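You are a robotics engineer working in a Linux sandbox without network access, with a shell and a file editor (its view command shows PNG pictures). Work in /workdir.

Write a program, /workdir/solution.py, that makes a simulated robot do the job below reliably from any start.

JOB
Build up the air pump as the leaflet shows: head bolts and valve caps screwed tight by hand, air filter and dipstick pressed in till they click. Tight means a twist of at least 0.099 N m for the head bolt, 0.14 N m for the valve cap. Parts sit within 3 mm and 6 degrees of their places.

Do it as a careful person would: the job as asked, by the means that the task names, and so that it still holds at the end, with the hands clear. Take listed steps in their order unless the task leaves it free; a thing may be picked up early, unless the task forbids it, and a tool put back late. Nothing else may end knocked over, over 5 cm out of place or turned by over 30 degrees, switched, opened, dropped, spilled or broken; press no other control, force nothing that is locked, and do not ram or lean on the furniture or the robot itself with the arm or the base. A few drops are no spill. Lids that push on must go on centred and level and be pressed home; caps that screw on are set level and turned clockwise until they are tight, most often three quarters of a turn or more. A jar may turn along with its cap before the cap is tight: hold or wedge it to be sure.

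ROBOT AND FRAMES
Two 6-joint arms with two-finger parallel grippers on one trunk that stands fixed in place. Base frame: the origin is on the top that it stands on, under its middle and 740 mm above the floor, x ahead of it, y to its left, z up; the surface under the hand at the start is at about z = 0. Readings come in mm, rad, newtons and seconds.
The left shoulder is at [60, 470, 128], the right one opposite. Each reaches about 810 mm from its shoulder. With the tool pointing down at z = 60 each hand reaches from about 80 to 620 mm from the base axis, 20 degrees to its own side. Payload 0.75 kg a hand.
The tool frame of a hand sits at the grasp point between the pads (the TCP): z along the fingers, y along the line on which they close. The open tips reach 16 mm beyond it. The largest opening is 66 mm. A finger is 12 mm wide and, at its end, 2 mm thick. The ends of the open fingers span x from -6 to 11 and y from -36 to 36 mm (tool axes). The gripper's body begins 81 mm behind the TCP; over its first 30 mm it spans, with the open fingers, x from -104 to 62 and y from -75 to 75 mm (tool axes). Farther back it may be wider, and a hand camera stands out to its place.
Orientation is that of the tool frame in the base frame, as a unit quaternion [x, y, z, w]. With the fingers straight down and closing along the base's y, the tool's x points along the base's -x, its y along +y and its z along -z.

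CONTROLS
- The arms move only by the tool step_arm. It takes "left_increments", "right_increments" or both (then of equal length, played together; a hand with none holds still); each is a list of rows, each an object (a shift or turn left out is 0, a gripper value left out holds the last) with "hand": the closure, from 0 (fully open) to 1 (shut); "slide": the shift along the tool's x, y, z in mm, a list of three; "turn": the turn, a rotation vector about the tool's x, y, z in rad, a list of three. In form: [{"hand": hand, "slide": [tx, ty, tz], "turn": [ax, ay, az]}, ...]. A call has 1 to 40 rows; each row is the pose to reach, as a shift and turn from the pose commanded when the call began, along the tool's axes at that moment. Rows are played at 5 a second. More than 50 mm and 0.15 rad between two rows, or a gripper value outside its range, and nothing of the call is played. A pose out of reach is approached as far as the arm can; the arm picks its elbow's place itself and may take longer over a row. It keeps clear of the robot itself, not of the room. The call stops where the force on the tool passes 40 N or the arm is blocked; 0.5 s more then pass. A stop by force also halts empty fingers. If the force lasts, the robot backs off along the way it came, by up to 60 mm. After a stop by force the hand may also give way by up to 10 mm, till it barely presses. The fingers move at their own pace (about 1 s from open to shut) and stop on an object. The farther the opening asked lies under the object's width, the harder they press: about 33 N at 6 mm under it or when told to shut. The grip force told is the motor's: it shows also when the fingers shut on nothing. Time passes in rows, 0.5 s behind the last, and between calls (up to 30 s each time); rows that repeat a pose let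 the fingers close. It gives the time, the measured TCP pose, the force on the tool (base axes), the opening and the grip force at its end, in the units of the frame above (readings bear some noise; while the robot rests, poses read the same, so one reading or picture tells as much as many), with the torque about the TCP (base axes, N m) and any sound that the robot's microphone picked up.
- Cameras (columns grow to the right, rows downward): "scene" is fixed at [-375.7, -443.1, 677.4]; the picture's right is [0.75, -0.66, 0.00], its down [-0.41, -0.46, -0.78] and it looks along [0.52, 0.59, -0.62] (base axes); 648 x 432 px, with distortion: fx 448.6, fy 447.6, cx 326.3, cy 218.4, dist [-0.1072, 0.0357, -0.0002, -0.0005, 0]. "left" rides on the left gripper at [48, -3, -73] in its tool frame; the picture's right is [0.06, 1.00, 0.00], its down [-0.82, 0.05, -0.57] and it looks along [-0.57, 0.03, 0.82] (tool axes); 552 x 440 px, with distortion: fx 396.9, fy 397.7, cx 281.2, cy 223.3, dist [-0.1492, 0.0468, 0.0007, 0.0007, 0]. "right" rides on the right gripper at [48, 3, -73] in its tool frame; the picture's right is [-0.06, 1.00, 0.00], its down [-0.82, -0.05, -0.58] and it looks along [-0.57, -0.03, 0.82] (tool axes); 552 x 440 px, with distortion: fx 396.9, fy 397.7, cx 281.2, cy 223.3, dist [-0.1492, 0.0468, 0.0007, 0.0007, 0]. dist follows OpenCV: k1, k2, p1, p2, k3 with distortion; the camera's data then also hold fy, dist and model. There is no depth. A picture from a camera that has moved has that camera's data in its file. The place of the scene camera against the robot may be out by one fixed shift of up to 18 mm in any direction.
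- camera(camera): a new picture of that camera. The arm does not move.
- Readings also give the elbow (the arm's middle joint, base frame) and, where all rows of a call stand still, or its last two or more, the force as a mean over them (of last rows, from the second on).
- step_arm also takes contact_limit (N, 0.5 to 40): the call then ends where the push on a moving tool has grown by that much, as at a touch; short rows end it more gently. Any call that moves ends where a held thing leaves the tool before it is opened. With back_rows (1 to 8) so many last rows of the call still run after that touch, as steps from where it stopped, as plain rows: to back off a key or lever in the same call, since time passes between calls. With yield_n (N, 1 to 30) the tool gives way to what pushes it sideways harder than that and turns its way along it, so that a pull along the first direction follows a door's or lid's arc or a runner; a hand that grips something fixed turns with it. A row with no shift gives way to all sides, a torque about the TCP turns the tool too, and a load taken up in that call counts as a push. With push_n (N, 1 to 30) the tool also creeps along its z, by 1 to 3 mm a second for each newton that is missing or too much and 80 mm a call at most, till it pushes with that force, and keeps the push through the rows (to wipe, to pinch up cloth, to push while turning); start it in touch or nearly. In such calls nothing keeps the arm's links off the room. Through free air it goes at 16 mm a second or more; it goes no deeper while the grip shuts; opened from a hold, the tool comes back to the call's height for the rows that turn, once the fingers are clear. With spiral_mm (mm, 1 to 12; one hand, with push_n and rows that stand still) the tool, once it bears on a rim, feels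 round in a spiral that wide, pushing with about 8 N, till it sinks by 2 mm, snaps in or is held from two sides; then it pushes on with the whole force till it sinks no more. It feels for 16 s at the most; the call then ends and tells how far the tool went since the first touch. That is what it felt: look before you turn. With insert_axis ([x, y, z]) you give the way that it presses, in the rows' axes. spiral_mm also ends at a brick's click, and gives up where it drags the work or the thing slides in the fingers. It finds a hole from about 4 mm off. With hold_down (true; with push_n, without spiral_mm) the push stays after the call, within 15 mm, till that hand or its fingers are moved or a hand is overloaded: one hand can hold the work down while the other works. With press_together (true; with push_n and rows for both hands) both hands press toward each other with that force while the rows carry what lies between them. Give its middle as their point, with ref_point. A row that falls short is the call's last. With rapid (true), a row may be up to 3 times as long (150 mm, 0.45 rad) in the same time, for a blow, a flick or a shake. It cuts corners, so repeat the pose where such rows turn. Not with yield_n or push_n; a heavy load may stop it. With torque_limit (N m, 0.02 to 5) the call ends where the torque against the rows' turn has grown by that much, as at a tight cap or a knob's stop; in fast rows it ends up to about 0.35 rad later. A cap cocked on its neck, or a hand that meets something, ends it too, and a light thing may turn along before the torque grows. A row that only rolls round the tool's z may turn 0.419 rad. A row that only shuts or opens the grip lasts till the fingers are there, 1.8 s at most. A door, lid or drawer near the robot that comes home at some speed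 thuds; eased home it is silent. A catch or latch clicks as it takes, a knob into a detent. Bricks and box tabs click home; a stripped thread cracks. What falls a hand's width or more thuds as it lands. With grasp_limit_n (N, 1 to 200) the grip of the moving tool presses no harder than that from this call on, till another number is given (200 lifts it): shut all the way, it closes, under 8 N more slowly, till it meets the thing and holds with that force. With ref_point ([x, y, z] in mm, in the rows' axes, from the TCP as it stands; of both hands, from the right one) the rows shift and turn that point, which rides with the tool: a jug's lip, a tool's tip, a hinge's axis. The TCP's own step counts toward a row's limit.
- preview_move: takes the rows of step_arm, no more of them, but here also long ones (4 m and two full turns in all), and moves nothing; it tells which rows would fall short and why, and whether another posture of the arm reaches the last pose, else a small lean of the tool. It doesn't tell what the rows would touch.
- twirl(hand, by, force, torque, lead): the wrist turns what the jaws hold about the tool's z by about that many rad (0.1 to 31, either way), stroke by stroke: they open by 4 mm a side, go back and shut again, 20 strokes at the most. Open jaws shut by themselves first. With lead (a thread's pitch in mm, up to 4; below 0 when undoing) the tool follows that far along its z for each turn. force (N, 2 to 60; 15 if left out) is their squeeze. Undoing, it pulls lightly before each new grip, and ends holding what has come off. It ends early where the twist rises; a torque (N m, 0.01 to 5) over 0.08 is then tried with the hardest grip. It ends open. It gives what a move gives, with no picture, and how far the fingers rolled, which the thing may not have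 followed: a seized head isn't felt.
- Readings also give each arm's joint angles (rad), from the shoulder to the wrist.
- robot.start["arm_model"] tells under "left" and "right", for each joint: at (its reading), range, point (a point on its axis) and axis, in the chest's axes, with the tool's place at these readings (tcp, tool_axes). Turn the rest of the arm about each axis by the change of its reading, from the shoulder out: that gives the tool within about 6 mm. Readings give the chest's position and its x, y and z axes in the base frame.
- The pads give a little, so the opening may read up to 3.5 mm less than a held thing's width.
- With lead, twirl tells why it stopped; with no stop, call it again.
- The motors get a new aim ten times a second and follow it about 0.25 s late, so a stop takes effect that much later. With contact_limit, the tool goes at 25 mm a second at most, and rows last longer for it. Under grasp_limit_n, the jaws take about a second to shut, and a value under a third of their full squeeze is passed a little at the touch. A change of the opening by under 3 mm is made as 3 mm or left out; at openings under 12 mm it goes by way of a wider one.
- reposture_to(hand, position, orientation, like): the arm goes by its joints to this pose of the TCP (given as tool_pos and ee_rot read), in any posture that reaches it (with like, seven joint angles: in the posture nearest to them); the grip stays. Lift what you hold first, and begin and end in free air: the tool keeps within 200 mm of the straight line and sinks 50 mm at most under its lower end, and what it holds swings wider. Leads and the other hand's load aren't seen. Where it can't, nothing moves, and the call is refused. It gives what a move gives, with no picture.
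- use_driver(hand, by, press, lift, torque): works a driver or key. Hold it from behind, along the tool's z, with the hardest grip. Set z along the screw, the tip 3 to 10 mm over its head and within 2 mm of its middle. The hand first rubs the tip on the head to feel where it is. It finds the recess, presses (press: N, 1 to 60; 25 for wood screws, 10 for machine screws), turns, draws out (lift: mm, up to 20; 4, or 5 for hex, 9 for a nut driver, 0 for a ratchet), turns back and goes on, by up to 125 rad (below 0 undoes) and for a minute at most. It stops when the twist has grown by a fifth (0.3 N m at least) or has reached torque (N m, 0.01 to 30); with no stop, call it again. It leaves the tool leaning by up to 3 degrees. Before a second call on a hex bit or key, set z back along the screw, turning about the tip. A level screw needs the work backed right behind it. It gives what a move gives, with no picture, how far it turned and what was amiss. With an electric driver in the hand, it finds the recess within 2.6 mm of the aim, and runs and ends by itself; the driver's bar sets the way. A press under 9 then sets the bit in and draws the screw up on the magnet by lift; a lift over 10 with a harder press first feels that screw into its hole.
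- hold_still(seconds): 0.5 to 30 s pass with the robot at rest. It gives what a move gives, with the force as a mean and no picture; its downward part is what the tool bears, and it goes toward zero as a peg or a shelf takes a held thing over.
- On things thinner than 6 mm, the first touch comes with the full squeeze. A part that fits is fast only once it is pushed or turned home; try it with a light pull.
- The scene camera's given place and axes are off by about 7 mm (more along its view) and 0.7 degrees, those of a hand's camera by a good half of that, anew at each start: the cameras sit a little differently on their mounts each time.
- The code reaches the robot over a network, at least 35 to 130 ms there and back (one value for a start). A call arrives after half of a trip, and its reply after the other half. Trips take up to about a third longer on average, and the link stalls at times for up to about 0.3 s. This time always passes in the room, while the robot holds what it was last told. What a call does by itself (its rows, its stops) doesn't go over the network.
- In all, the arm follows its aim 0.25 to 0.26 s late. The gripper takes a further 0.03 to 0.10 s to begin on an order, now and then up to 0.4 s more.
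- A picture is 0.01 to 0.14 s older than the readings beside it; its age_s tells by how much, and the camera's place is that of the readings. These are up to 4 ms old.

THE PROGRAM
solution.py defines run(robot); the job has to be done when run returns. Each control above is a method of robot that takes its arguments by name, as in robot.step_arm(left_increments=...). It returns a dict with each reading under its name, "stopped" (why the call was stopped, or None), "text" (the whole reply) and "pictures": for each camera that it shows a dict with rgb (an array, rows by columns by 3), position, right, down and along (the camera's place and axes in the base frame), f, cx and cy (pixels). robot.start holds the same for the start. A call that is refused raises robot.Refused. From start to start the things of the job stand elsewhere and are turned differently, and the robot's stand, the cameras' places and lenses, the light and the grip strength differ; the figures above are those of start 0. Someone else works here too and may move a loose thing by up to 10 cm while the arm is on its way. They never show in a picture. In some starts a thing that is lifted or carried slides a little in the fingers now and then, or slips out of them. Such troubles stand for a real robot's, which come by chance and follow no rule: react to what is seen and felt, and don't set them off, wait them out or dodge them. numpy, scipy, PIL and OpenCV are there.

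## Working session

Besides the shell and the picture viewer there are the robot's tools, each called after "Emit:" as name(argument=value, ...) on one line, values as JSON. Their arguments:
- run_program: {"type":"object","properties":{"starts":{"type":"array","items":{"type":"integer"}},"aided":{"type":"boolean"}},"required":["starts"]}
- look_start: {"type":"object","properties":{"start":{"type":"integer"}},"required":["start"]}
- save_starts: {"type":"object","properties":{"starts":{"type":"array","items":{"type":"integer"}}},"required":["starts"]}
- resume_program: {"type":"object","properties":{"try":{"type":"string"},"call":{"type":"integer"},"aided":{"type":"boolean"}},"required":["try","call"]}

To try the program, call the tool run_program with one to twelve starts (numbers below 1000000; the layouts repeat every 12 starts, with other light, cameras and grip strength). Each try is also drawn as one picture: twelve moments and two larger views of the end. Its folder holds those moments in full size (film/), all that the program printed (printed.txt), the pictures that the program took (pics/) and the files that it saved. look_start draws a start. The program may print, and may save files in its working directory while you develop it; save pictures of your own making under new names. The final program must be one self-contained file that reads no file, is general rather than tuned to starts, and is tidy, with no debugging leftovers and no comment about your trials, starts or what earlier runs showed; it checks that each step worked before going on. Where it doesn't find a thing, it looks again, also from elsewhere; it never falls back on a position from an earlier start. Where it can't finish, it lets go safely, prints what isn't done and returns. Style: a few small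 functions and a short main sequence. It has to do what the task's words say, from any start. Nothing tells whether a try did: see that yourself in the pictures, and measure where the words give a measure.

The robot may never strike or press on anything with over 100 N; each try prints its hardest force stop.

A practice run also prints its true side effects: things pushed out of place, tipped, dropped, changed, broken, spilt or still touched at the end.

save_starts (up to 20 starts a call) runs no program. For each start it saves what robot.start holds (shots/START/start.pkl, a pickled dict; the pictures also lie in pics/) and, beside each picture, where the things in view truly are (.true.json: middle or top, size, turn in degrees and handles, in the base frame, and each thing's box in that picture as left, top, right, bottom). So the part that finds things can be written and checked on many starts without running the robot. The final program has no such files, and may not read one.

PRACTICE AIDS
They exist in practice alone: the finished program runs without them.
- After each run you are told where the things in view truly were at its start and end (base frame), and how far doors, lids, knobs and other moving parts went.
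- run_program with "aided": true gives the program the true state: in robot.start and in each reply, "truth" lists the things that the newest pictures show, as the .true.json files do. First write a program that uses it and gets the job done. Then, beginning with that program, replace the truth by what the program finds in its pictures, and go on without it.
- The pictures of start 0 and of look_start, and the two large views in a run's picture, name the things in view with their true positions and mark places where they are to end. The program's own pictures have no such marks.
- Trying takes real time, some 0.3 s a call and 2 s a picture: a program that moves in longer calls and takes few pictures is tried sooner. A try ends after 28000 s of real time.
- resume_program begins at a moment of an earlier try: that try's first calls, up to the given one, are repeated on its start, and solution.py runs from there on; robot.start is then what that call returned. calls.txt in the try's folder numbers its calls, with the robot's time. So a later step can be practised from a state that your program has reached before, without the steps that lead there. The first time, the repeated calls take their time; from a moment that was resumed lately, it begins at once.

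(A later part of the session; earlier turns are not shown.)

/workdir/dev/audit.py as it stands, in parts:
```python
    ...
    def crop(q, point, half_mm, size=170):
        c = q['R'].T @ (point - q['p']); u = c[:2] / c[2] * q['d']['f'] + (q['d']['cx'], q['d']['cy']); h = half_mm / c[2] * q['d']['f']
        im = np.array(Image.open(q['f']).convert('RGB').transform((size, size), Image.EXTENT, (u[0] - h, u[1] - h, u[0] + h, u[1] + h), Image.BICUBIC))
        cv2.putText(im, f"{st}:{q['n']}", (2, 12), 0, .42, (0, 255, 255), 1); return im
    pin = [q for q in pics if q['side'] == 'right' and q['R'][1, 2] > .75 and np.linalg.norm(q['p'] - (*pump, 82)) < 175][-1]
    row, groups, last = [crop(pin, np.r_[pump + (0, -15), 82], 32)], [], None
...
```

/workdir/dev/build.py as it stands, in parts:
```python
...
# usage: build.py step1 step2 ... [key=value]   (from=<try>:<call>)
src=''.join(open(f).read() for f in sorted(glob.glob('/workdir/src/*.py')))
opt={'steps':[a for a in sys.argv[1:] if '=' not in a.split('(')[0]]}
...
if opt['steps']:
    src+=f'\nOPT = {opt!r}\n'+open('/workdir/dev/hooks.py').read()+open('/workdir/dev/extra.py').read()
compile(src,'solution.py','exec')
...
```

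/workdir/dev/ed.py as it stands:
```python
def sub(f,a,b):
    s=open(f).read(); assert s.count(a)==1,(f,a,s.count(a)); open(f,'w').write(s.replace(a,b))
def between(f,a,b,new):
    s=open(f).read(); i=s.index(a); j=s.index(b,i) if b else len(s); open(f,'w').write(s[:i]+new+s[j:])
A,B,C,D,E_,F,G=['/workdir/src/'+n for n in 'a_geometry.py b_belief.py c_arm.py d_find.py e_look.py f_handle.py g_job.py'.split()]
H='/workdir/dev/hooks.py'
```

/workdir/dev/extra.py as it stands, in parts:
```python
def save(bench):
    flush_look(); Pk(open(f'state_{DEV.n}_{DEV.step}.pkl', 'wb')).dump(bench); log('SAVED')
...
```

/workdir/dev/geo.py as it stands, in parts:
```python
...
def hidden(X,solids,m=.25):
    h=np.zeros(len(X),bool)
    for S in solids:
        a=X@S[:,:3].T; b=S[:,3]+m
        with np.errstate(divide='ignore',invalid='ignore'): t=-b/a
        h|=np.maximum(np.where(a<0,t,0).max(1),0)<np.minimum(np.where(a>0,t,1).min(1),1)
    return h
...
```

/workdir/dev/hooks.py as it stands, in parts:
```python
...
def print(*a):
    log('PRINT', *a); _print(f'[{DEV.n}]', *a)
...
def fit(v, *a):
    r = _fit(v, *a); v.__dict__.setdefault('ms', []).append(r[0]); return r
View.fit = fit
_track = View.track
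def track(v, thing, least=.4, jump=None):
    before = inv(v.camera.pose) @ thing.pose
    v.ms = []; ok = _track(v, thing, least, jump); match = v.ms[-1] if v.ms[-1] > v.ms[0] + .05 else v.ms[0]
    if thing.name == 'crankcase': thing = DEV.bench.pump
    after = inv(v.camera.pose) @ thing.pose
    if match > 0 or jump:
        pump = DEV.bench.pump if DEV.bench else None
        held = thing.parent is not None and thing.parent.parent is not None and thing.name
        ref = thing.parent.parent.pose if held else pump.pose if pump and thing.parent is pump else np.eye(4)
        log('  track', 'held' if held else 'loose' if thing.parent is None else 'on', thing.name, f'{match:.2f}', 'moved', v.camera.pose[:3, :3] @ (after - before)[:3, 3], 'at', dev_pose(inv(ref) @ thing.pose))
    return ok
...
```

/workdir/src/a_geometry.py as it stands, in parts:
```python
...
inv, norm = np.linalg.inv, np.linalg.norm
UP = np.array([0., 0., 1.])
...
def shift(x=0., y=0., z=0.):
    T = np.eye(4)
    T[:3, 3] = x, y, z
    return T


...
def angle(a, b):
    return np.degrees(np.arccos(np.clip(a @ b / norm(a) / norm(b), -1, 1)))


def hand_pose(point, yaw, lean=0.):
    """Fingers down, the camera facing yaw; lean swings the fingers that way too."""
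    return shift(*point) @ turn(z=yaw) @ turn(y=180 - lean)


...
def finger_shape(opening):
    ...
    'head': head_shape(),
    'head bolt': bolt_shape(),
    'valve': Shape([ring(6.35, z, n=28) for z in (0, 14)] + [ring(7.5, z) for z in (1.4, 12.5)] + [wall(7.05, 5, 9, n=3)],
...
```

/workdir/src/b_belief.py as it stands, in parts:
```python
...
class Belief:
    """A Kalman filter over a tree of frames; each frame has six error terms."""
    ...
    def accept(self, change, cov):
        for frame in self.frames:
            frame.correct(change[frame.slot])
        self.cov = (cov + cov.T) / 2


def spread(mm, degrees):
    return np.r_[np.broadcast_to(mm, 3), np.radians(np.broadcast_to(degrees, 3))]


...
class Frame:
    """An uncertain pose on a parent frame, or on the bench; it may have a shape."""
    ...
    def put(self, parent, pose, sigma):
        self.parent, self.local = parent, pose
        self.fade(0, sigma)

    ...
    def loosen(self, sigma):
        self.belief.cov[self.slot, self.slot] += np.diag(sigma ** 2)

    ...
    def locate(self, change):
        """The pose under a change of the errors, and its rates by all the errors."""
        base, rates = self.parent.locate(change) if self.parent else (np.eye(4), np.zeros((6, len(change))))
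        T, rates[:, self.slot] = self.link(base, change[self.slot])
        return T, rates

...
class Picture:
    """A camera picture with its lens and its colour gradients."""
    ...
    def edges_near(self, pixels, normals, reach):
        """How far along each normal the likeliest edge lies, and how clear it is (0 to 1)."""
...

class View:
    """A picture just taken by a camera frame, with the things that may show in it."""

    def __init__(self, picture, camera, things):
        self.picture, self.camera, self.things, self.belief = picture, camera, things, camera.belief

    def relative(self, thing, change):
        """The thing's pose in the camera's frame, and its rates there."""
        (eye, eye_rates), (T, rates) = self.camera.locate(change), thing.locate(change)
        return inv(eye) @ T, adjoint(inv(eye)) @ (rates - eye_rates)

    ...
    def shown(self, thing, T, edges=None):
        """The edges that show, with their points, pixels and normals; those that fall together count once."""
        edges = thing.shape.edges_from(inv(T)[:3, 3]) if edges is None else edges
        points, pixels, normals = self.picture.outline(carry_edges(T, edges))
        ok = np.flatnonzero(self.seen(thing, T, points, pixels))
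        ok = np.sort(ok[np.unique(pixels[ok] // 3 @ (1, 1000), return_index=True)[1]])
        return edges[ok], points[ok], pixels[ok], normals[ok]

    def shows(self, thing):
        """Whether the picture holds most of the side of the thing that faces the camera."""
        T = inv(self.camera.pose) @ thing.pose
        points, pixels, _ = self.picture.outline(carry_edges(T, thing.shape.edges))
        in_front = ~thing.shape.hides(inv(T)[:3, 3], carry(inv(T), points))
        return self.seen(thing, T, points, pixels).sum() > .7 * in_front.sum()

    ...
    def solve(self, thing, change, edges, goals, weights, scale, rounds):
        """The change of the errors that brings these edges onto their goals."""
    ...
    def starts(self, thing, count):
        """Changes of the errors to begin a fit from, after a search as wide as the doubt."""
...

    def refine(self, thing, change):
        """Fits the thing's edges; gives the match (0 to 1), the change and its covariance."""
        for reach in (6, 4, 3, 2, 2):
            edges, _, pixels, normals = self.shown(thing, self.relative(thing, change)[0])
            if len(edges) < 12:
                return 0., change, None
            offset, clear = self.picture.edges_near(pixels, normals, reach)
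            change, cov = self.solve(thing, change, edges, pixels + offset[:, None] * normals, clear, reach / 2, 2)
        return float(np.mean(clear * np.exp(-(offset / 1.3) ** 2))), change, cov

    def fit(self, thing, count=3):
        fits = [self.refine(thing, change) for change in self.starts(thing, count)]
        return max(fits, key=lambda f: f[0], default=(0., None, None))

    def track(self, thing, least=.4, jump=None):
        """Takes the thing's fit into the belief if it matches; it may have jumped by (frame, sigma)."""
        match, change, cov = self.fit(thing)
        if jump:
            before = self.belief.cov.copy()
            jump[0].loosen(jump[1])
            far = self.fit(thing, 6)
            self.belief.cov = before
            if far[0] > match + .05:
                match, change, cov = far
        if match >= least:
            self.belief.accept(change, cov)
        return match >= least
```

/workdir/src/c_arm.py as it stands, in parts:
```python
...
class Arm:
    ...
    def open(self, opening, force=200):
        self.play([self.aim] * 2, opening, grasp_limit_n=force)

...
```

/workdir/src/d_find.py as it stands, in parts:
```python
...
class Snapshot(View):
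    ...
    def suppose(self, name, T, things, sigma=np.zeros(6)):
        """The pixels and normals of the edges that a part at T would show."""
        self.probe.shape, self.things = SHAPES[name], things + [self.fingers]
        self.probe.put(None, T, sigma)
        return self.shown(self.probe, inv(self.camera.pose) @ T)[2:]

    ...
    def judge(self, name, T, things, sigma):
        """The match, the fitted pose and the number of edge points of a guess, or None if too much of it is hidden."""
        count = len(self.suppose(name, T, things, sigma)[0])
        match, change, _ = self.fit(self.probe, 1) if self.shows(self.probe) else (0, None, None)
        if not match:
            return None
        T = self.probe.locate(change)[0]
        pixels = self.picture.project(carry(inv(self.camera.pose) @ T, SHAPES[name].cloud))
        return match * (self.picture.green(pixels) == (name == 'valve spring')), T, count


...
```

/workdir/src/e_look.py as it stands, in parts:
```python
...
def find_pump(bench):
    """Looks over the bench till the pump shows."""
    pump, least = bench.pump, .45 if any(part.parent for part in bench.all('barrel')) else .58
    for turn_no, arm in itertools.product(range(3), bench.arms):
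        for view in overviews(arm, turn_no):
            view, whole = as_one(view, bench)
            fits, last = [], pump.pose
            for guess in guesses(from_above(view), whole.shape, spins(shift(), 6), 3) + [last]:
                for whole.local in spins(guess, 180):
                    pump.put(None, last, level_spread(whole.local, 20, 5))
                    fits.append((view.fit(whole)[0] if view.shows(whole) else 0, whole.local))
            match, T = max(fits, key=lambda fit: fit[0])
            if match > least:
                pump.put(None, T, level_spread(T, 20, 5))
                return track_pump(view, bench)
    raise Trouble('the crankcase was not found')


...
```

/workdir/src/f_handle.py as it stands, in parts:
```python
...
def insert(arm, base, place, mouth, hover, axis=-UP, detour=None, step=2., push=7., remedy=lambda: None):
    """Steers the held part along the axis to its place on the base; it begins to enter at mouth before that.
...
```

View /workdir/v/s.png

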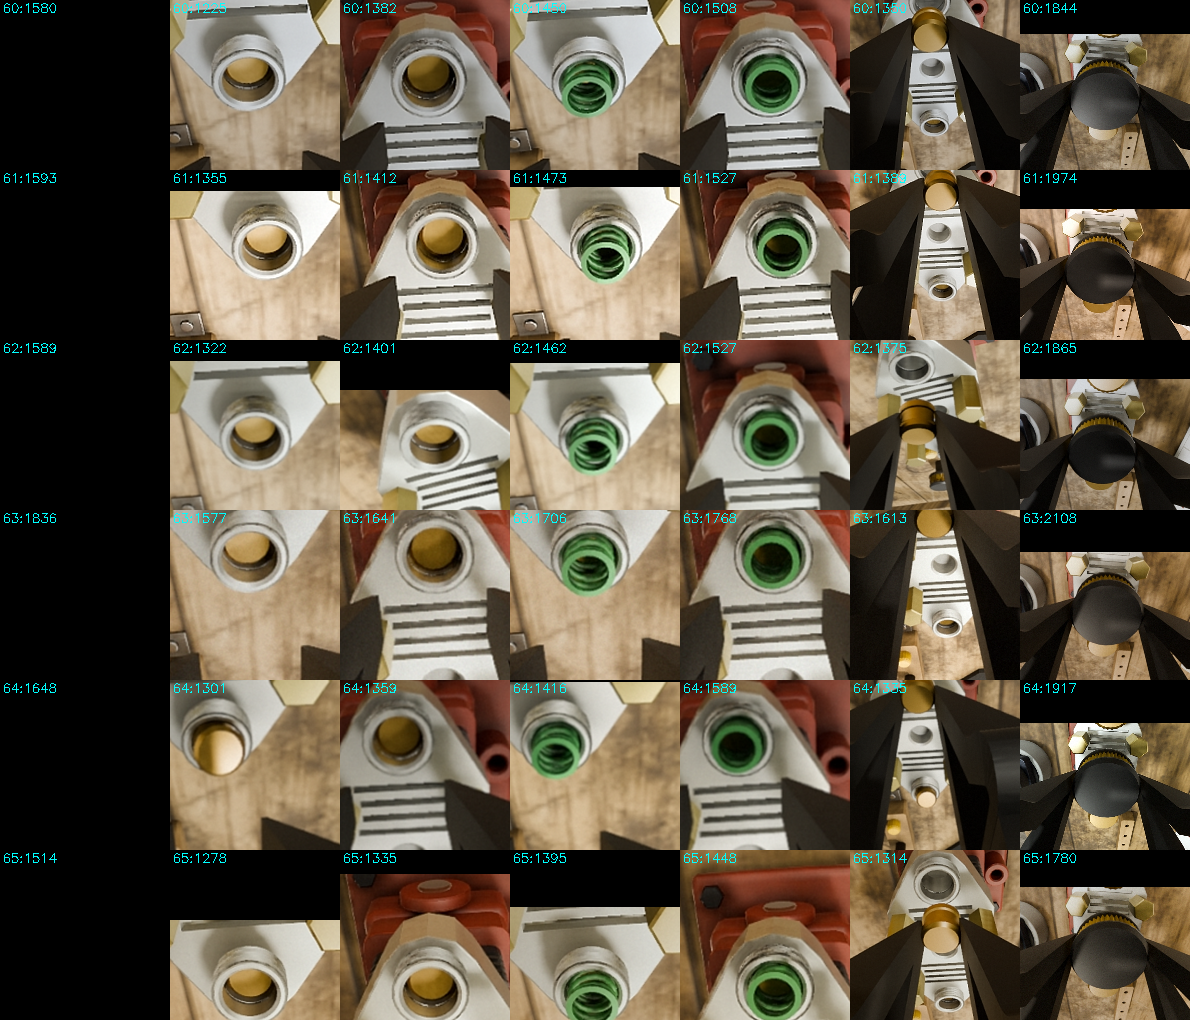

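```bash
cd /workdir; sed -i "s/and np.linalg.norm(q\['p'\] - (\*pump, 82)) < 175\]/and np.linalg.norm(q['p'] - (*pump, 82)) < 175 and q['p'][2] < 170]/" dev/audit.py; python3 dev/audit.py 057 66 67 68 69 70 71; cp v/s.png v/s2.png; python3 - <<'EOF'
import glob,os,numpy as np,cv2
from PIL import Image
fs=sorted((int(os.path.basename(f).split('_')[0]),f) for f in glob.glob('/workdir/runs/057_start64/pics/*.png'))
sel=[(n,f) for n,f in fs if 1285<=n<=1302 or 1384<=n<=1417]
print([n for n,f in sel])
ims=[]
for n,f in sel[:12]:
    im=np.array(Image.open(f).convert('RGB').crop((150,90,410,350))); cv2.putText(im,str(n),(2,14),0,.5,(0,255,255),1); ims.append(im)
while len(ims)%4: ims.append(0*ims[0])
Image.fromarray(np.vstack([np.hstack(ims[k:k+4]) for k in range(0,len(ims),4)])).save('/workdir/v/s.png')
EOF
```

```text
[1287, 1297, 1301, 1393, 1397, 1401, 1412, 1416]
```

View /workdir/v/s2.png

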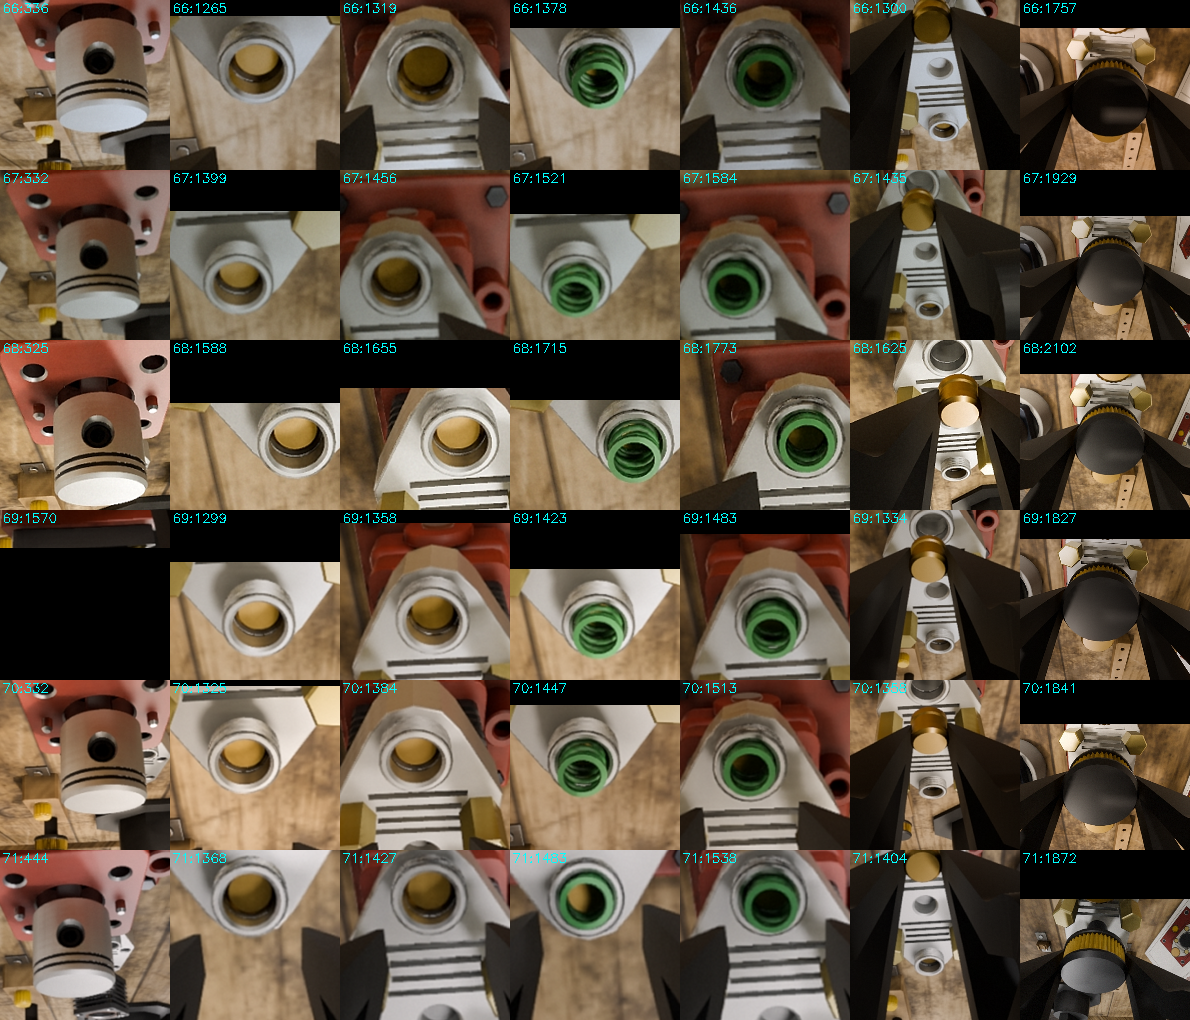

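View /workdir/v/s.png

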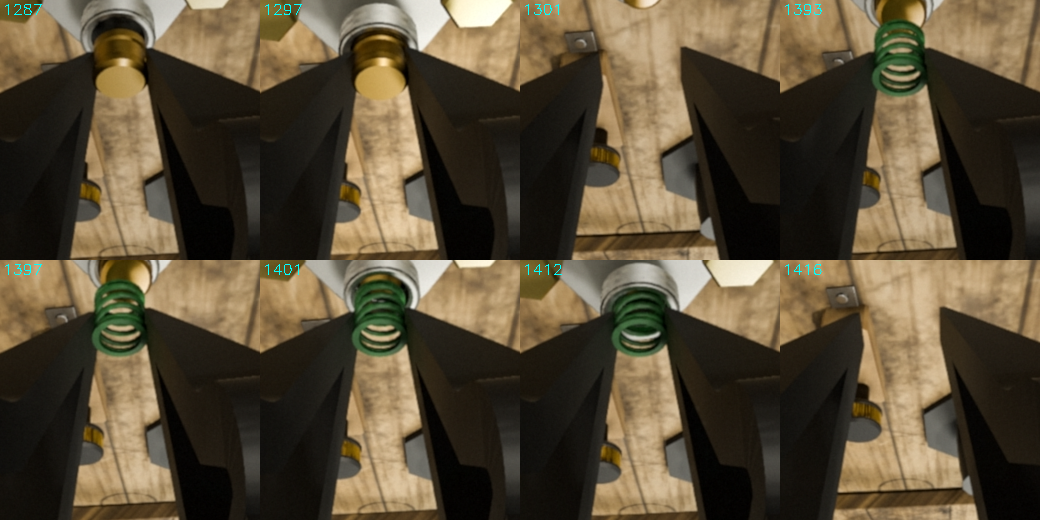

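```bash
cd /workdir; cat > dev/plain.py <<'EOF'
import sys, glob, json, os, numpy as np, cv2
from PIL import Image
def load(run):
    pics = []
    for f in glob.glob(f'/workdir/runs/{run}/pics/*_left.json') + glob.glob(f'/workdir/runs/{run}/pics/*_right.json'):
        d = json.load(open(f)); n = int(os.path.basename(f).split('_')[0]); side = f[:-5].split('_')[-1]
        R = np.c_[d['right'], d['down'], d['along']]; p = np.array(d['position'])
        s = 1 if side == 'left' else -1
        M = np.c_[[.06 * s, 1, 0], [-.82, .05 * s, -.57], [-.57, .03 * s, .82]]
        pics.append(dict(n=n, f=f[:-5] + '.png', R=R, p=p, tcp=p - R @ M.T @ np.array([48, -3 * s, -73]), d=d, side=side, T=R @ M.T))
    return sorted(pics, key=lambda q: q['n'])
def sheet(pics, box, scale=1, per=6):
    ims = []
    for q in pics:
        im = Image.open(q['f']).convert('RGB').crop(box); im = np.array(im.resize((int(im.width * scale), int(im.height * scale)), Image.BICUBIC))
        cv2.putText(im, str(q['n']), (2, 14), 0, .5, (0, 255, 255), 1); ims.append(im)
    while len(ims) % per: ims.append(0 * ims[0])
    Image.fromarray(np.vstack([np.hstack(ims[k:k + per]) for k in range(0, len(ims), per)])).save('/workdir/v/s.png')
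if __name__ == '__main__':
    lo, hi = map(int, sys.argv[2:4])
    print(' | '.join(f"{q['n']}{q['side'][0]} {q['tcp'][0]:.0f},{q['tcp'][1]:.0f},{q['tcp'][2]:.0f}" for q in load(sys.argv[1]) if lo <= q['n'] <= hi))
EOF
python3 dev/plain.py 057_start63 500 1100; echo; python3 dev/plain.py 057_start68 500 1100
```

```text
506l 156,46,193 | 513l 153,44,164 | 519l 152,44,135 | 536l 154,44,128 | 540l 155,42,166 | 546r 203,-250,162 | 553r 214,-233,153 | 557r 211,-236,126 | 565r 211,-240,100 | 577r 195,63,242 | 583r 163,61,234 | 586r 176,62,223 | 620r 181,63,148 | 624r 182,62,188 | 629r 202,-143,162 | 636r 212,-134,156 | 639r 213,-133,125 | 648r 212,-134,99 | 662r 120,25,244 | 666r 153,25,233 | 670r 137,23,224 | 700r 135,23,149 | 704r 134,25,186 | 709r 202,-215,162 | 717r 215,-215,156 | 720r 212,-209,126 | 730r 213,-207,101 | 744r 120,64,238 | 748r 155,66,230 | 752r 140,64,222 | 766r 138,64,214 | 774r 124,63,244 | 780r 158,64,228 | 783r 142,64,222 | 796r 138,64,214 | 805r 126,63,244 | 810r 154,64,231 | 815r 140,65,221 | 830r 138,63,214 | 838r 123,64,239 | 843r 155,64,230 | 850r 139,64,220 | 868r 139,63,214 | 883r 211,-205,136 | 897r 218,-191,166 | 902r 242,-218,158 | 908r 180,-183,156 | 915r 146,-74,224 | 920r 145,-74,223 | 924r 3,-137,227 | 928r 3,-296,226 | 932r 96,-266,224 | 936r 209,-308,223 | 940r 212,-175,225 | 946l 142,64,221 | 950l 4,131,224 | 954l 1,288,225 | 958l 101,262,224 | 962l 211,305,224 | 966l 214,169,222 | 973r 308,-251,113 | 978r 324,-286,105 | 984r 277,-232,106 | 991r 205,-180,162 | 998r 213,-162,154 | 1001r 211,-166,127 | 1009r 212,-169,100 | 1024r 121,64,243 | 1027r 149,63,234 | 1033r 135,64,223 | 1062r 137,63,151 | 1066r 137,61,182 | 1073r 286,-267,117 | 1080r 258,-298,75 | 1083r 266,-294,45 | 1090r 268,-295,20 | 1100r 215,14,255

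504r 206,-193,98 | 517r 181,77,248 | 523r 150,75,237 | 528r 167,74,228 | 568r 167,74,152 | 572r 168,73,188 | 581r 199,-166,164 | 588r 205,-158,156 | 591r 206,-158,129 | 600r 205,-157,102 | 613r 109,40,249 | 617r 141,40,237 | 621r 126,39,229 | 652r 125,39,152 | 656r 124,38,189 | 660r 198,-131,161 | 667r 209,-116,153 | 670r 207,-120,125 | 678r 205,-121,97 | 693r 107,76,252 | 699r 142,77,241 | 704r 123,75,231 | 712r 122,74,229 | 719r 109,75,254 | 724r 140,76,240 | 728r 124,75,231 | 748r 122,76,227 | 755r 110,75,253 | 760r 140,75,240 | 766r 122,75,232 | 773r 122,77,230 | 782r 108,76,255 | 788r 141,75,240 | 792r 125,75,231 | 810r 122,74,228 | 823r 205,-119,129 | 835r 210,-108,163 | 840r 239,-134,158 | 846r 174,-103,158 | 853r 144,-60,221 | 858r 141,-59,222 | 862r -0,-122,222 | 866r -2,-282,223 | 870r 100,-253,222 | 874r 215,-299,223 | 878r 217,-160,220 | 884l 152,72,221 | 888l 13,130,223 | 892l 12,289,224 | 896l 110,263,224 | 900l 221,313,226 | 904l 223,173,223 | 911r 136,-89,105 | 918r 166,-112,109 | 924r 99,-86,106 | 929r 194,-238,159 | 936r 210,-223,153 | 939r 207,-228,125 | 948r 206,-229,98 | 960r 106,77,246 | 965r 140,75,237 | 969r 123,74,229 | 998r 122,74,152 | 1002r 121,74,188 | 1008r 125,-111,114 | 1016r 73,-90,70 | 1019r 81,-90,46 | 1028r 83,-92,17 | 1044r 200,19,251 | 1049r 166,20,240 | 1054r 184,21,231 | 1084r 185,20,153 | 1089r 186,20,188 | 1096l 184,76,184
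```

```bash
cd /workdir; python3 - <<'EOF'
import sys; sys.path.insert(0,'dev')
from plain import *
a=[q for q in load('057_start63') if q['n'] in (744,748,752,766,883,1024,1027,1033)]
b=[q for q in load('057_start68') if q['n'] in (693,699,704,712,823,960,965,969)]
sheet(a+b,(205,0,365,260),1,8)
im=Image.open('v/s.png'); print(im.size)
EOF
```

```text
(1280, 520)
```

View /workdir/v/s.png

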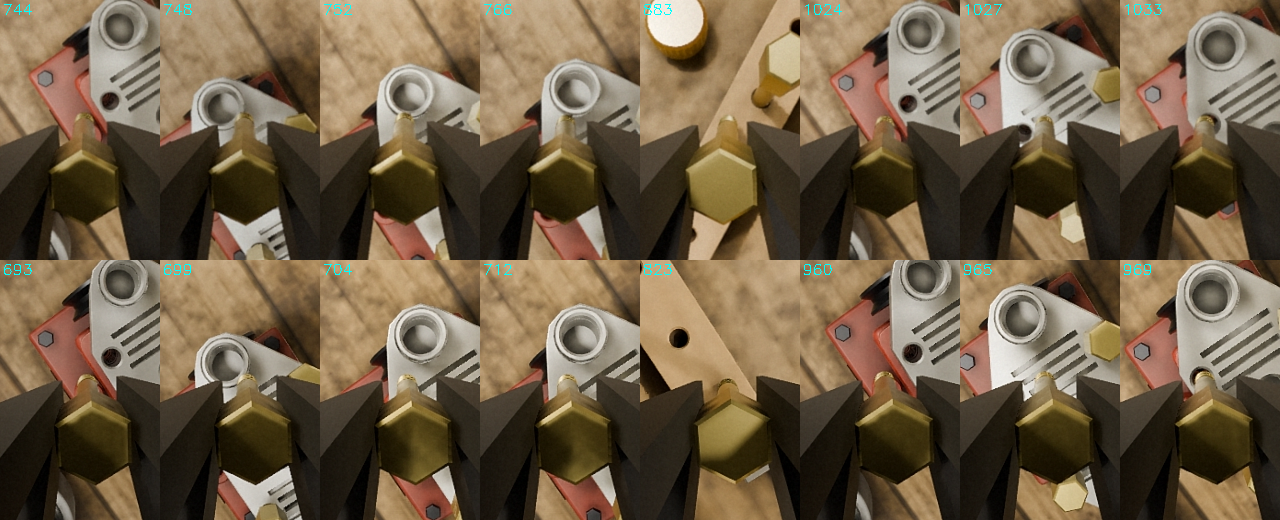

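```bash
cd /workdir; cat > dev/boltfit.py <<'EOF'
import sys; sys.path.insert(0,'/workdir/dev'); sys.path.insert(0,'/workdir')
import plain, numpy as np, cv2
from PIL import Image
import glob
exec(''.join(open(f).read() for f in sorted(glob.glob('/workdir/src/*.py'))))
np.set_printoptions(precision=1, suppress=True, linewidth=200)
def setup(q):
    d = dict(q['d'], rgb=np.array(Image.open(q['f']).convert('RGB'))); pic = Picture(d)
    tool = shift(*q['tcp']); tool[:3, :3] = Rotation.from_matrix(q['T']).as_matrix()
    b = Belief(); tf = Frame(b, None, tool); cam = Frame(b, tf, inv(tool) @ pic.read_pose, spread((3.5, 3.5, 7), .45))
    fing = Frame(b, tf); fing.shape = finger_shape(12.)
    v = View(pic, cam, [fing]); ok = v.track(fing)
    return v, tf, tool
ims = []
for run, n in [a.split(':') for a in sys.argv[1:]]:
    q = next(q for q in plain.load(run) if q['n'] == int(n)); v, tf, tool = setup(q)
    grip = Frame(v.belief, tf); bolt = Frame(v.belief, grip, name='head bolt'); v.things.append(bolt)
    print(run, n, 'read lean', angle(tool[:3, 2], -UP).round(1)); seen = []
    for lean in range(-34, 1, 3):
        G = hand_pose((0, 0, 95), 0, lean) @ shift(-3.5)
        grip.put(tf, shift(), spread((1.5, .4, 1.5), (1, 1.5, 2))); bolt.put(grip, inv(G), np.zeros(6))
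        m, ch, cov = v.fit(bolt)
        T = v.relative(bolt, ch)[0]; e, _, px, nr = v.shown(bolt, T); off, cl = v.picture.edges_near(px, nr, 2); s = cl * np.exp(-(off / 1.3) ** 2)
        H = inv(tool) @ bolt.locate(ch)[0]; sh = e[:, 2] < 83
        got = np.degrees(np.arctan2(H[0, 2], -H[2, 2]))
        print(f'  {lean:4d} -> {got:5.1f} match {m:.2f} n {len(e)} shank {sh.sum()} {s[sh].mean() if sh.any() else 0:.2f} head {s[~sh].mean():.2f} ev {(s - .35).sum():.1f} tip {H[:3, 3]}')
        if lean in (-31, -25, -19, -13):
            im = cv2.resize(v.picture.rgb[90:250, 230:345], None, fx=2.6, fy=2.6, interpolation=cv2.INTER_CUBIC)
            for p in px: cv2.circle(im, tuple(int(c) for c in (p - (230, 90) + .5) * 2.6), 1, (0, 255, 255), -1)
            cv2.putText(im, f'{n} {got:.0f} {m:.2f}', (2, 14), 0, .5, (0, 255, 255), 1); ims.append(im)
Image.fromarray(np.vstack([np.hstack(ims[k:k + 4]) for k in range(0, len(ims), 4)])).save('/workdir/v/s.png')
EOF
python3 dev/boltfit.py 057_start63:744 057_start68:693
```

```text
057_start63 744 read lean 10.8
   -34 ->  34.2 match 0.65 n 38 shank 0 0.00 head 0.65 ev 11.4 tip [-53.3   0.1  77.2]
   -31 ->  30.6 match 0.62 n 30 shank 0 0.00 head 0.61 ev 7.9 tip [-47.8   0.1  80.9]
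   -28 ->  27.6 match 0.61 n 30 shank 0 0.00 head 0.61 ev 7.9 tip [-43.1   0.1  83.4]
   -25 ->  24.6 match 0.74 n 41 shank 0 0.00 head 0.74 ev 16.1 tip [-38.2  -1.6  85.9]
   -22 ->  23.2 match 0.67 n 41 shank 0 0.00 head 0.62 ev 11.2 tip [-36.    0.2  86.9]
   -19 ->  18.7 match 0.44 n 54 shank 9 0.17 head 0.53 ev 6.5 tip [-28.3   0.5  89.8]
   -16 ->  13.6 match 0.63 n 68 shank 19 0.45 head 0.67 ev 17.6 tip [-19.    0.8  91.6]
   -13 ->  13.2 match 0.62 n 70 shank 21 0.55 head 0.68 ev 20.5 tip [-18.4   0.6  91.9]
   -10 ->  11.8 match 0.56 n 70 shank 22 0.52 head 0.58 ev 14.7 tip [-16.1   0.1  92.7]
    -7 ->   8.8 match 0.46 n 77 shank 28 0.42 head 0.45 ev 7.0 tip [-12.    0.1  94.3]
    -4 ->   3.8 match 0.44 n 84 shank 35 0.39 head 0.45 ev 6.4 tip [-2.8 -0.1 95.2]
    -1 ->   0.2 match 0.45 n 86 shank 37 0.37 head 0.51 ev 8.6 tip [ 3.2 -0.4 95.5]
057_start68 693 read lean 16.2
   -34 ->  34.7 match 0.74 n 41 shank 0 0.00 head 0.73 ev 15.6 tip [-53.5   0.4  77.4]
   -31 ->  30.7 match 0.70 n 30 shank 0 0.00 head 0.69 ev 10.3 tip [-47.6   0.1  81.4]
   -28 ->  27.7 match 0.64 n 30 shank 0 0.00 head 0.64 ev 8.8 tip [-42.8   0.3  84. ]
   -25 ->  23.5 match 0.79 n 40 shank 0 0.00 head 0.79 ev 17.6 tip [-35.9   0.8  87.1]
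   -22 ->  23.1 match 0.81 n 40 shank 0 0.00 head 0.81 ev 18.5 tip [-35.3   0.8  87.6]
   -19 ->  22.2 match 0.76 n 42 shank 0 0.00 head 0.73 ev 15.9 tip [-33.9   0.5  88.3]
   -16 ->  14.9 match 0.69 n 63 shank 15 0.46 head 0.76 ev 21.6 tip [-21.1   0.6  92. ]
   -13 ->  14.5 match 0.70 n 65 shank 17 0.56 head 0.77 ev 23.5 tip [-20.4   0.4  92.2]
   -10 ->  12.8 match 0.60 n 67 shank 18 0.47 head 0.64 ev 16.2 tip [-17.4  -0.2  92.9]
    -7 ->   8.5 match 0.47 n 77 shank 28 0.33 head 0.53 ev 8.0 tip [-11.1   0.2  95.4]
    -4 ->   4.8 match 0.47 n 81 shank 33 0.33 head 0.56 ev 9.5 tip [-4.1 -0.8 95.7]
    -1 ->   4.2 match 0.46 n 81 shank 33 0.30 head 0.56 ev 8.4 tip [-3.2 -0.4 95.9]
```

View /workdir/v/s.png

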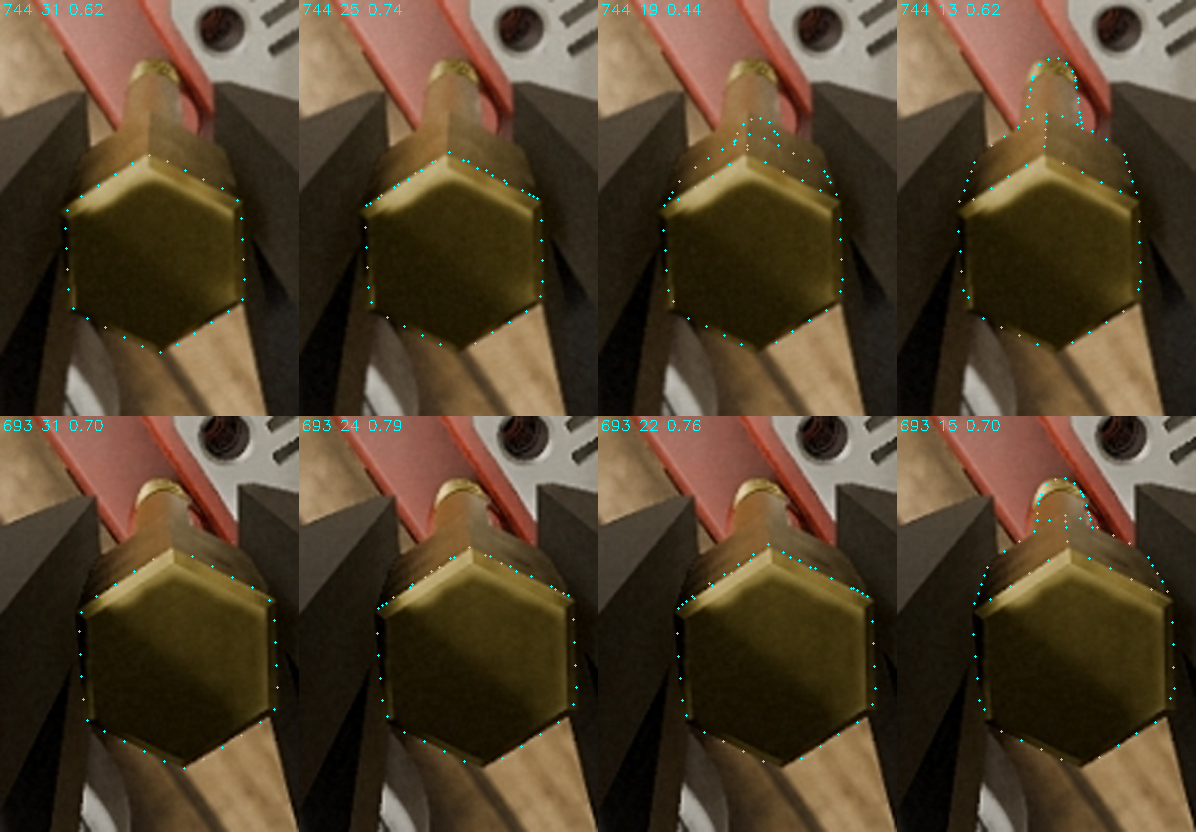

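```bash
cd /workdir; cat > /tmp/e2.py <<'EOF'
exec(open('/workdir/dev/ed.py').read())
sub(B, '''class View:
    """A picture just taken''', '''class Fit(collections.namedtuple('Fit', 'match count change cov', defaults=(0., 0, None, None))):
    """How well (0 to 1) how many edge points match after a change of the errors, and the covariance then."""

    def evidence(self):
        """Fits are compared by this, so that none wins by hiding the edges that are hard to match."""
        return (self.match - .3) * self.count


class View:
    """A picture just taken''')
between(B, '    def refine(self, thing, change):', None, '''    def refine(self, thing, change):
        for reach in (6, 4, 3, 2, 2):
            edges, _, pixels, normals = self.shown(thing, self.relative(thing, change)[0])
            if len(edges) < 12:
                return Fit()
            offset, clear = self.picture.edges_near(pixels, normals, reach)
            change, cov = self.solve(thing, change, edges, pixels + offset[:, None] * normals, clear, reach / 2, 2)
        return Fit(float(np.mean(clear * np.exp(-(offset / 1.3) ** 2))), len(edges), change, cov)

    def fit(self, thing, count=3):
        return max((self.refine(thing, change) for change in self.starts(thing, count)), key=Fit.evidence, default=Fit())

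    def track(self, thing, least=.4, jump=None):
        """Takes the thing's fit into the belief if it matches; it may have jumped by (frame, sigma)."""
        fit = self.fit(thing)
        if jump:
            before = self.belief.cov.copy()
            jump[0].loosen(jump[1])
            far = self.fit(thing, 6)
            self.belief.cov = before
            if far.evidence() > fit.evidence() + .05 * max(far.count, fit.count):
                fit = far
        if fit.match >= least:
            self.belief.accept(fit.change, fit.cov)
        return fit.match >= least
''')
sub(D, '''        """The match, the fitted pose and the number of edge points of a guess, or None if too much of it is hidden."""
        count = len(self.suppose(name, T, things, sigma)[0])
        match, change, _ = self.fit(self.probe, 1) if self.shows(self.probe) else (0, None, None)
''', '''        """The match, the fitted pose and the number of edge points of a guess, or None if too much of it is hidden."""
        count = len(self.suppose(name, T, things, sigma)[0])
        match, _, change, _ = self.fit(self.probe, 1) if self.shows(self.probe) else Fit()
''')
sub(E_, 'view.fit(whole)[0]', 'view.fit(whole).match')
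sub(H, "append(r[0]); return r\nView.fit", "append(r); return r\nView.fit")
sub(H, "match = v.ms[-1] if v.ms[-1] > v.ms[0] + .05 else v.ms[0]", "match = (v.ms[-1] if v.ms[-1].evidence() > v.ms[0].evidence() + .05 * max(v.ms[0].count, v.ms[-1].count) else v.ms[0]).match")
EOF
python3 /tmp/e2.py; for r in 052_start48 052_start53 052_start57; do echo $r; grep " dipstick \[" runs/$r/log.txt | grep -v "track\|TRUE" | tail -14 | sed 's/z \[.*lag/lag/' | cut -c1-120; grep "TEXT" runs/$r/log.txt | tail -2 | cut -c1-250; done; grep -n "step_arm" runs/057_start70/calls.txt | tail -3; python3 dev/plain.py 057_start70 1850 2400
```

```text
052_start48
[1879] l 3 dipstick [-46.19   0.71  18.21] lag [-0.62 -0.31  0.11] F [0.00 0.00 1.00] M -0.01 w 17.8 32.8
[1880] l 3 dipstick [-46.47   0.12  16.92] lag [-0.62 -0.10 -0.58] F [ 1.00 -0.00  3.00] M 0.03 w 17.8 33.1
[1881] l 3 dipstick [-46.15   0.33  15.52] lag [-0.97 -0.24 -1.18] F [ 0.00 -0.00  2.00] M -0.00 w 17.8 33.5
[1882] l 3 dipstick [-45.91  -0.27  13.04] lag [-1.46  0.20 -0.68] F [-0.00 -1.00  2.00] M -0.03 w 17.8 33.2
[1883] l 3 dipstick [-46.00  -0.37  12.75] lag [-1.89  0.15 -2.38] F [0.00 2.00 5.00] M 0.04 w 17.8 33.3
[1884] l 3 dipstick [-45.87  -0.31  12.64] lag [-2.21  0.22 -4.27] F [-0.00  6.00 11.00] M -0.01 w 17.8 32.5
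[1885] l 3 dipstick [-45.87  -0.31  12.64] lag [-2.63  0.22 -6.27] F [ 0.00  6.00 13.00] M -0.02 w 17.8 33.3
[1886] l 3 dipstick [-45.77  -0.39  12.53] lag [-3.04  0.31 -8.16] F [-0.00  8.00 16.00] M -0.04 w 17.8 32.5
[1887] l 1 dipstick [-45.78  -0.09  12.82] lag [ 0.00 -0.20 -0.30] F [-0.00  1.00 -2.00] M -0.01 w 17.8 32.7
[1889] l 4 dipstick [-45.48  -0.48  12.77] lag [-0.86  0.25 -2.66] F [-1.00  2.00 10.00] M -0.04 w 17.8 33.3
[1890] l 4 dipstick [-45.47  -0.46  12.77] lag [-1.77  0.42 -5.66] F [-1.00  5.00 17.00] M -0.05 w 17.8 33.0
[1891] l 4 dipstick [-45.35  -0.60  12.66] lag [-2.59  0.68 -8.56] F [-1.00  7.00 19.00] M -0.08 w 17.8 33.0
[1892] l 4 dipstick [-45.41  -0.76  12.46] lag [ -3.39   1.01 -11.36] F [-1.00  7.00 19.00] M -0.07 w 17.8 33.1
[1893] l 1 dipstick [-45.40  -0.37  11.67] lag [-0.10 -0.40  0.80] F [-1.00 -2.00 -1.00] M -0.09 w 17.8 32.8
[1789] TEXT step_arm {} heard: snap
[1892] TEXT step_arm {} heard: snap
052_start53
[1734] l 3 dipstick [-46.82   0.55  17.93] lag [-1.65 -0.47  0.12] F [ 0.00 -0.00  1.00] M -0.02 w 17.8 33.2
[1735] l 3 dipstick [-46.44   0.07  16.54] lag [-1.91 -0.27 -0.47] F [ 0.00 -1.00  2.00] M 0.03 w 17.8 32.7
[1736] l 3 dipstick [-46.33   0.05  14.84] lag [-2.13 -0.16 -0.77] F [ 2.00 -1.00  1.00] M 0.01 w 17.8 33.3
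[1737] l 3 dipstick [-46.44  -0.25  13.14] lag [-2.31  0.27 -1.07] F [ 1.00 -0.00  3.00] M -0.01 w 17.8 32.5
[1738] l 3 dipstick [-46.14  -0.66  13.05] lag [-2.66  0.65 -2.97] F [ 0.00 -1.00  9.00] M -0.03 w 17.8 32.9
[1739] l 3 dipstick [-46.12  -1.00  12.96] lag [-2.86  0.83 -4.87] F [ 0.00  1.00 13.00] M -0.02 w 17.8 32.9
[1740] l 3 dipstick [-46.14  -1.09  12.86] lag [-3.11  1.13 -6.76] F [-1.00  3.00 16.00] M -0.03 w 17.8 32.5
[1741] l 3 dipstick [-46.14  -1.19  12.86] lag [-3.35  1.55 -8.75] F [-1.00  5.00 17.00] M -0.05 w 17.8 33.1
[1742] l 1 dipstick [-45.79  -0.60  14.56] lag [-0.20 -0.40 -1.70] F [ 0.00  2.00 -2.00] M -0.05 w 17.8 32.9
[1744] l 4 dipstick [-45.63  -1.22  12.87] lag [-0.70  0.83 -1.36] F [-1.00  5.00  8.00] M -0.02 w 17.8 33.0
[1745] l 4 dipstick [-45.26  -1.24  12.79] lag [-1.43  1.55 -4.26] F [-2.00  3.00 15.00] M -0.05 w 17.8 32.6
[1746] l 4 dipstick [-45.39  -1.46  12.70] lag [-2.28  2.29 -7.16] F [-1.00  5.00 18.00] M -0.07 w 17.8 33.1
[1747] l 4 dipstick [-45.24  -1.32  11.71] lag [-3.35  2.75 -9.16] F [-2.00  6.00 21.00] M -0.07 w 17.8 32.9
[1748] l 1 dipstick [-45.14  -1.24  11.71] lag [-0.10 -0.10  0.00] F [ 1.00  3.00 -1.00] M 0.02 w 17.8 32.9
[1676] TEXT step_arm {} heard: snap
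[1747] TEXT step_arm {} heard: snap
052_start57
[1807] l 3 dipstick [-46.73  -0.19  17.29] lag [-0.19 -0.32 -0.57] F [-0.00 -0.00  2.00] M 0.01 w 17.8 33.2
[1808] l 3 dipstick [-46.17   0.21  13.28] lag [-0.67 -0.72  1.43] F [-0.00  4.00  1.00] M 0.04 w 17.8 33.4
[1809] l 3 dipstick [-46.08  -0.17  13.19] lag [-0.99 -0.36 -0.47] F [-1.00  2.00  6.00] M 0.02 w 17.8 33.7
[1810] l 3 dipstick [-46.11  -0.24  13.20] lag [-1.32 -0.39 -2.47] F [-2.00  3.00  9.00] M -0.01 w 17.8 32.6
[1811] l 3 dipstick [-46.09  -0.19  13.10] lag [-1.64 -0.35 -4.37] F [-0.00  7.00 12.00] M -0.04 w 17.8 32.9
[1812] l 3 dipstick [-46.11  -0.28  13.10] lag [-1.97 -0.35 -6.37] F [-0.00  9.00 14.00] M -0.09 w 17.8 32.9
[1813] l 3 dipstick [-46.18  -0.41  13.10] lag [-2.18 -0.17 -8.36] F [-2.00  9.00 17.00] M -0.09 w 17.8 33.1
[1814] l 1 dipstick [-46.27  -0.17  13.50] lag [ 0.10 -0.30 -0.40] F [-0.00 -2.00 -1.00] M 0.03 w 17.8 33.1
[1816] l 4 dipstick [-45.83  -0.50  13.19] lag [-0.79  0.36 -2.75] F [-0.00  4.00  9.00] M -0.04 w 17.8 32.7
[1817] l 4 dipstick [-45.62  -0.46  13.04] lag [-1.39  0.57 -5.55] F [-3.00  5.00 18.00] M -0.06 w 17.8 33.1
[1818] l 4 dipstick [-45.64  -0.80  12.96] lag [-2.32  0.85 -8.45] F [-2.00  6.00 20.00] M -0.06 w 17.8 32.8
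[1819] l 4 dipstick [-45.57  -0.84  12.67] lag [ -3.13   1.33 -11.15] F [-0.00  8.00 24.00] M -0.10 w 17.8 33.3
[1820] l 4 dipstick [-45.43  -0.64  11.06] lag [ -4.19   1.54 -12.55] F [-1.00  9.00 24.00] M -0.07 w 17.8 32.8
[1821] l 1 dipstick [-45.53  -0.54  11.16] lag [ 0.10 -0.10 -0.10] F [-0.00 -0.00 -6.00] M -0.04 w 17.8 33.3
[1746] TEXT step_arm {} heard: snap
[1820] TEXT step_arm {} heard: snap
2381:2381 3010.0 s step_arm
2385:2385 3015.5 s step_arm
2386:2386 3016.5 s step_arm
1862l 213,274,131 | 1869l 214,282,105 | 1872l 221,273,79 | 1881l 220,272,52 | 1892l 107,46,99 | 1895l 106,47,93 | 1898l 104,46,88 | 1927l 105,47,61 | 1945l 218,272,86 | 1968l 233,256,103 | 1974l 205,254,99 | 1980l 239,284,100 | 1987r 152,-69,219 | 1993l 214,279,132 | 2000l 210,279,103 | 2003l 217,270,79 | 2012l 219,270,52 | 2027l 106,47,105 | 2031l 105,47,94 | 2034l 105,46,89 | 2065l 106,46,64 | 2084l 216,270,86 | 2106l 230,255,104 | 2111l 206,253,101 | 2117l 239,285,98 | 2124r 150,-67,219 | 2130l 214,280,128 | 2137l 221,285,107 | 2140l 220,274,79 | 2148l 221,273,53 | 2162l 106,47,99 | 2165l 104,48,93 | 2169l 105,47,88 | 2189l 106,46,61 | 2206l 218,271,83 | 2228l 232,258,102 | 2233l 206,254,99 | 2239l 239,283,101 | 2246r 152,-66,220 | 2252l 216,280,129 | 2260l 205,270,105 | 2263l 217,271,79 | 2272l 218,271,51 | 2283l 106,47,101 | 2287l 104,47,92 | 2290l 105,47,87 | 2312l 106,47,60 | 2328l 216,268,84 | 2350l 230,256,101 | 2355l 205,253,99 | 2361l 238,284,100 | 2369r 152,-68,218 | 2375l 217,278,133 | 2383l 223,285,101 | 2386l 221,272,79 | 2394l 222,272,52
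```

```bash
cd /workdir; cat > dev/hang.py <<'EOF'
import sys; sys.path.insert(0,'/workdir/dev')
import plain, numpy as np, cv2, glob
from PIL import Image
exec(''.join(open(f).read() for f in sorted(glob.glob('/workdir/src/*.py'))))
for st in range(60, 72):
    pics = plain.load(f'057_start{st}'); pump = np.array([155., 50.]) if st % 12 != 11 else np.array([152., -63.])
    groups, last = [], None
    for q in pics:
        k = next((k for k in (1, -1) if np.linalg.norm(q['tcp'][:2] - pump - (0, 48 * k)) < 17 and 125 < q['tcp'][2] < 200), None)
        if k and k == last: groups[-1].append((k, q))
        elif k: groups.append([(k, q)])
        last = k
    out = []
    for g in [g for g in groups if len(g) >= 4][:2]:
        k, q = g[-1]
        pic = Picture(dict(q['d'], rgb=np.array(Image.open(q['f']).convert('RGB'))))
        tool = shift(*q['tcp']); tool[:3, :3] = Rotation.from_matrix(q['T']).as_matrix()
        b = Belief(); cam = Frame(b, None, pic.read_pose, spread(0, 0)); fing = Frame(b, None, tool); fing.shape = finger_shape(22.)
        head = Frame(b, None, shift(*(q['tcp'][:2] - (0, 48 * k)), 108), spread(6, 2), 'head')
        v = View(pic, cam, [head, fing]); f = v.fit(head, 8); b.accept(f.change, f.cov)
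        hung = Frame(b, head, shift(0, 48 * k, 132.5 - 108), spread(.7, 1.5), 'valve'); h = v.fit(hung)
        out.append(f"{q['n']} head {f.match:.2f} hung {h.match:.2f}x{h.count}")
    print(st, out)
EOF
python3 dev/hang.py
```

```text
60 ['1225 head 0.61 hung 0.20x52', '1382 head 0.63 hung 0.52x56']
61 ['1355 head 0.63 hung 0.21x52', '1412 head 0.59 hung 0.40x54']
62 ['1322 head 0.61 hung 0.23x52', '1401 head 0.51 hung 0.23x56']
63 ['1577 head 0.66 hung 0.21x52', '1641 head 0.53 hung 0.52x52']
64 ['1301 head 0.47 hung 0.44x51', '1359 head 0.49 hung 0.49x55']
65 ['1278 head 0.61 hung 0.31x51', '1335 head 0.60 hung 0.34x55']
66 ['1265 head 0.65 hung 0.26x56', '1319 head 0.56 hung 0.48x54']
67 ['1399 head 0.61 hung 0.18x56', '1456 head 0.59 hung 0.41x53']
68 ['1588 head 0.75 hung 0.25x56', '1655 head 0.58 hung 0.29x57']
69 ['1299 head 0.70 hung 0.23x54', '1358 head 0.56 hung 0.33x53']
70 ['1325 head 0.66 hung 0.28x52', '1384 head 0.56 hung 0.25x57']
71 ['1368 head 0.48 hung 0.47x55', '1427 head 0.58 hung 0.42x52']
```

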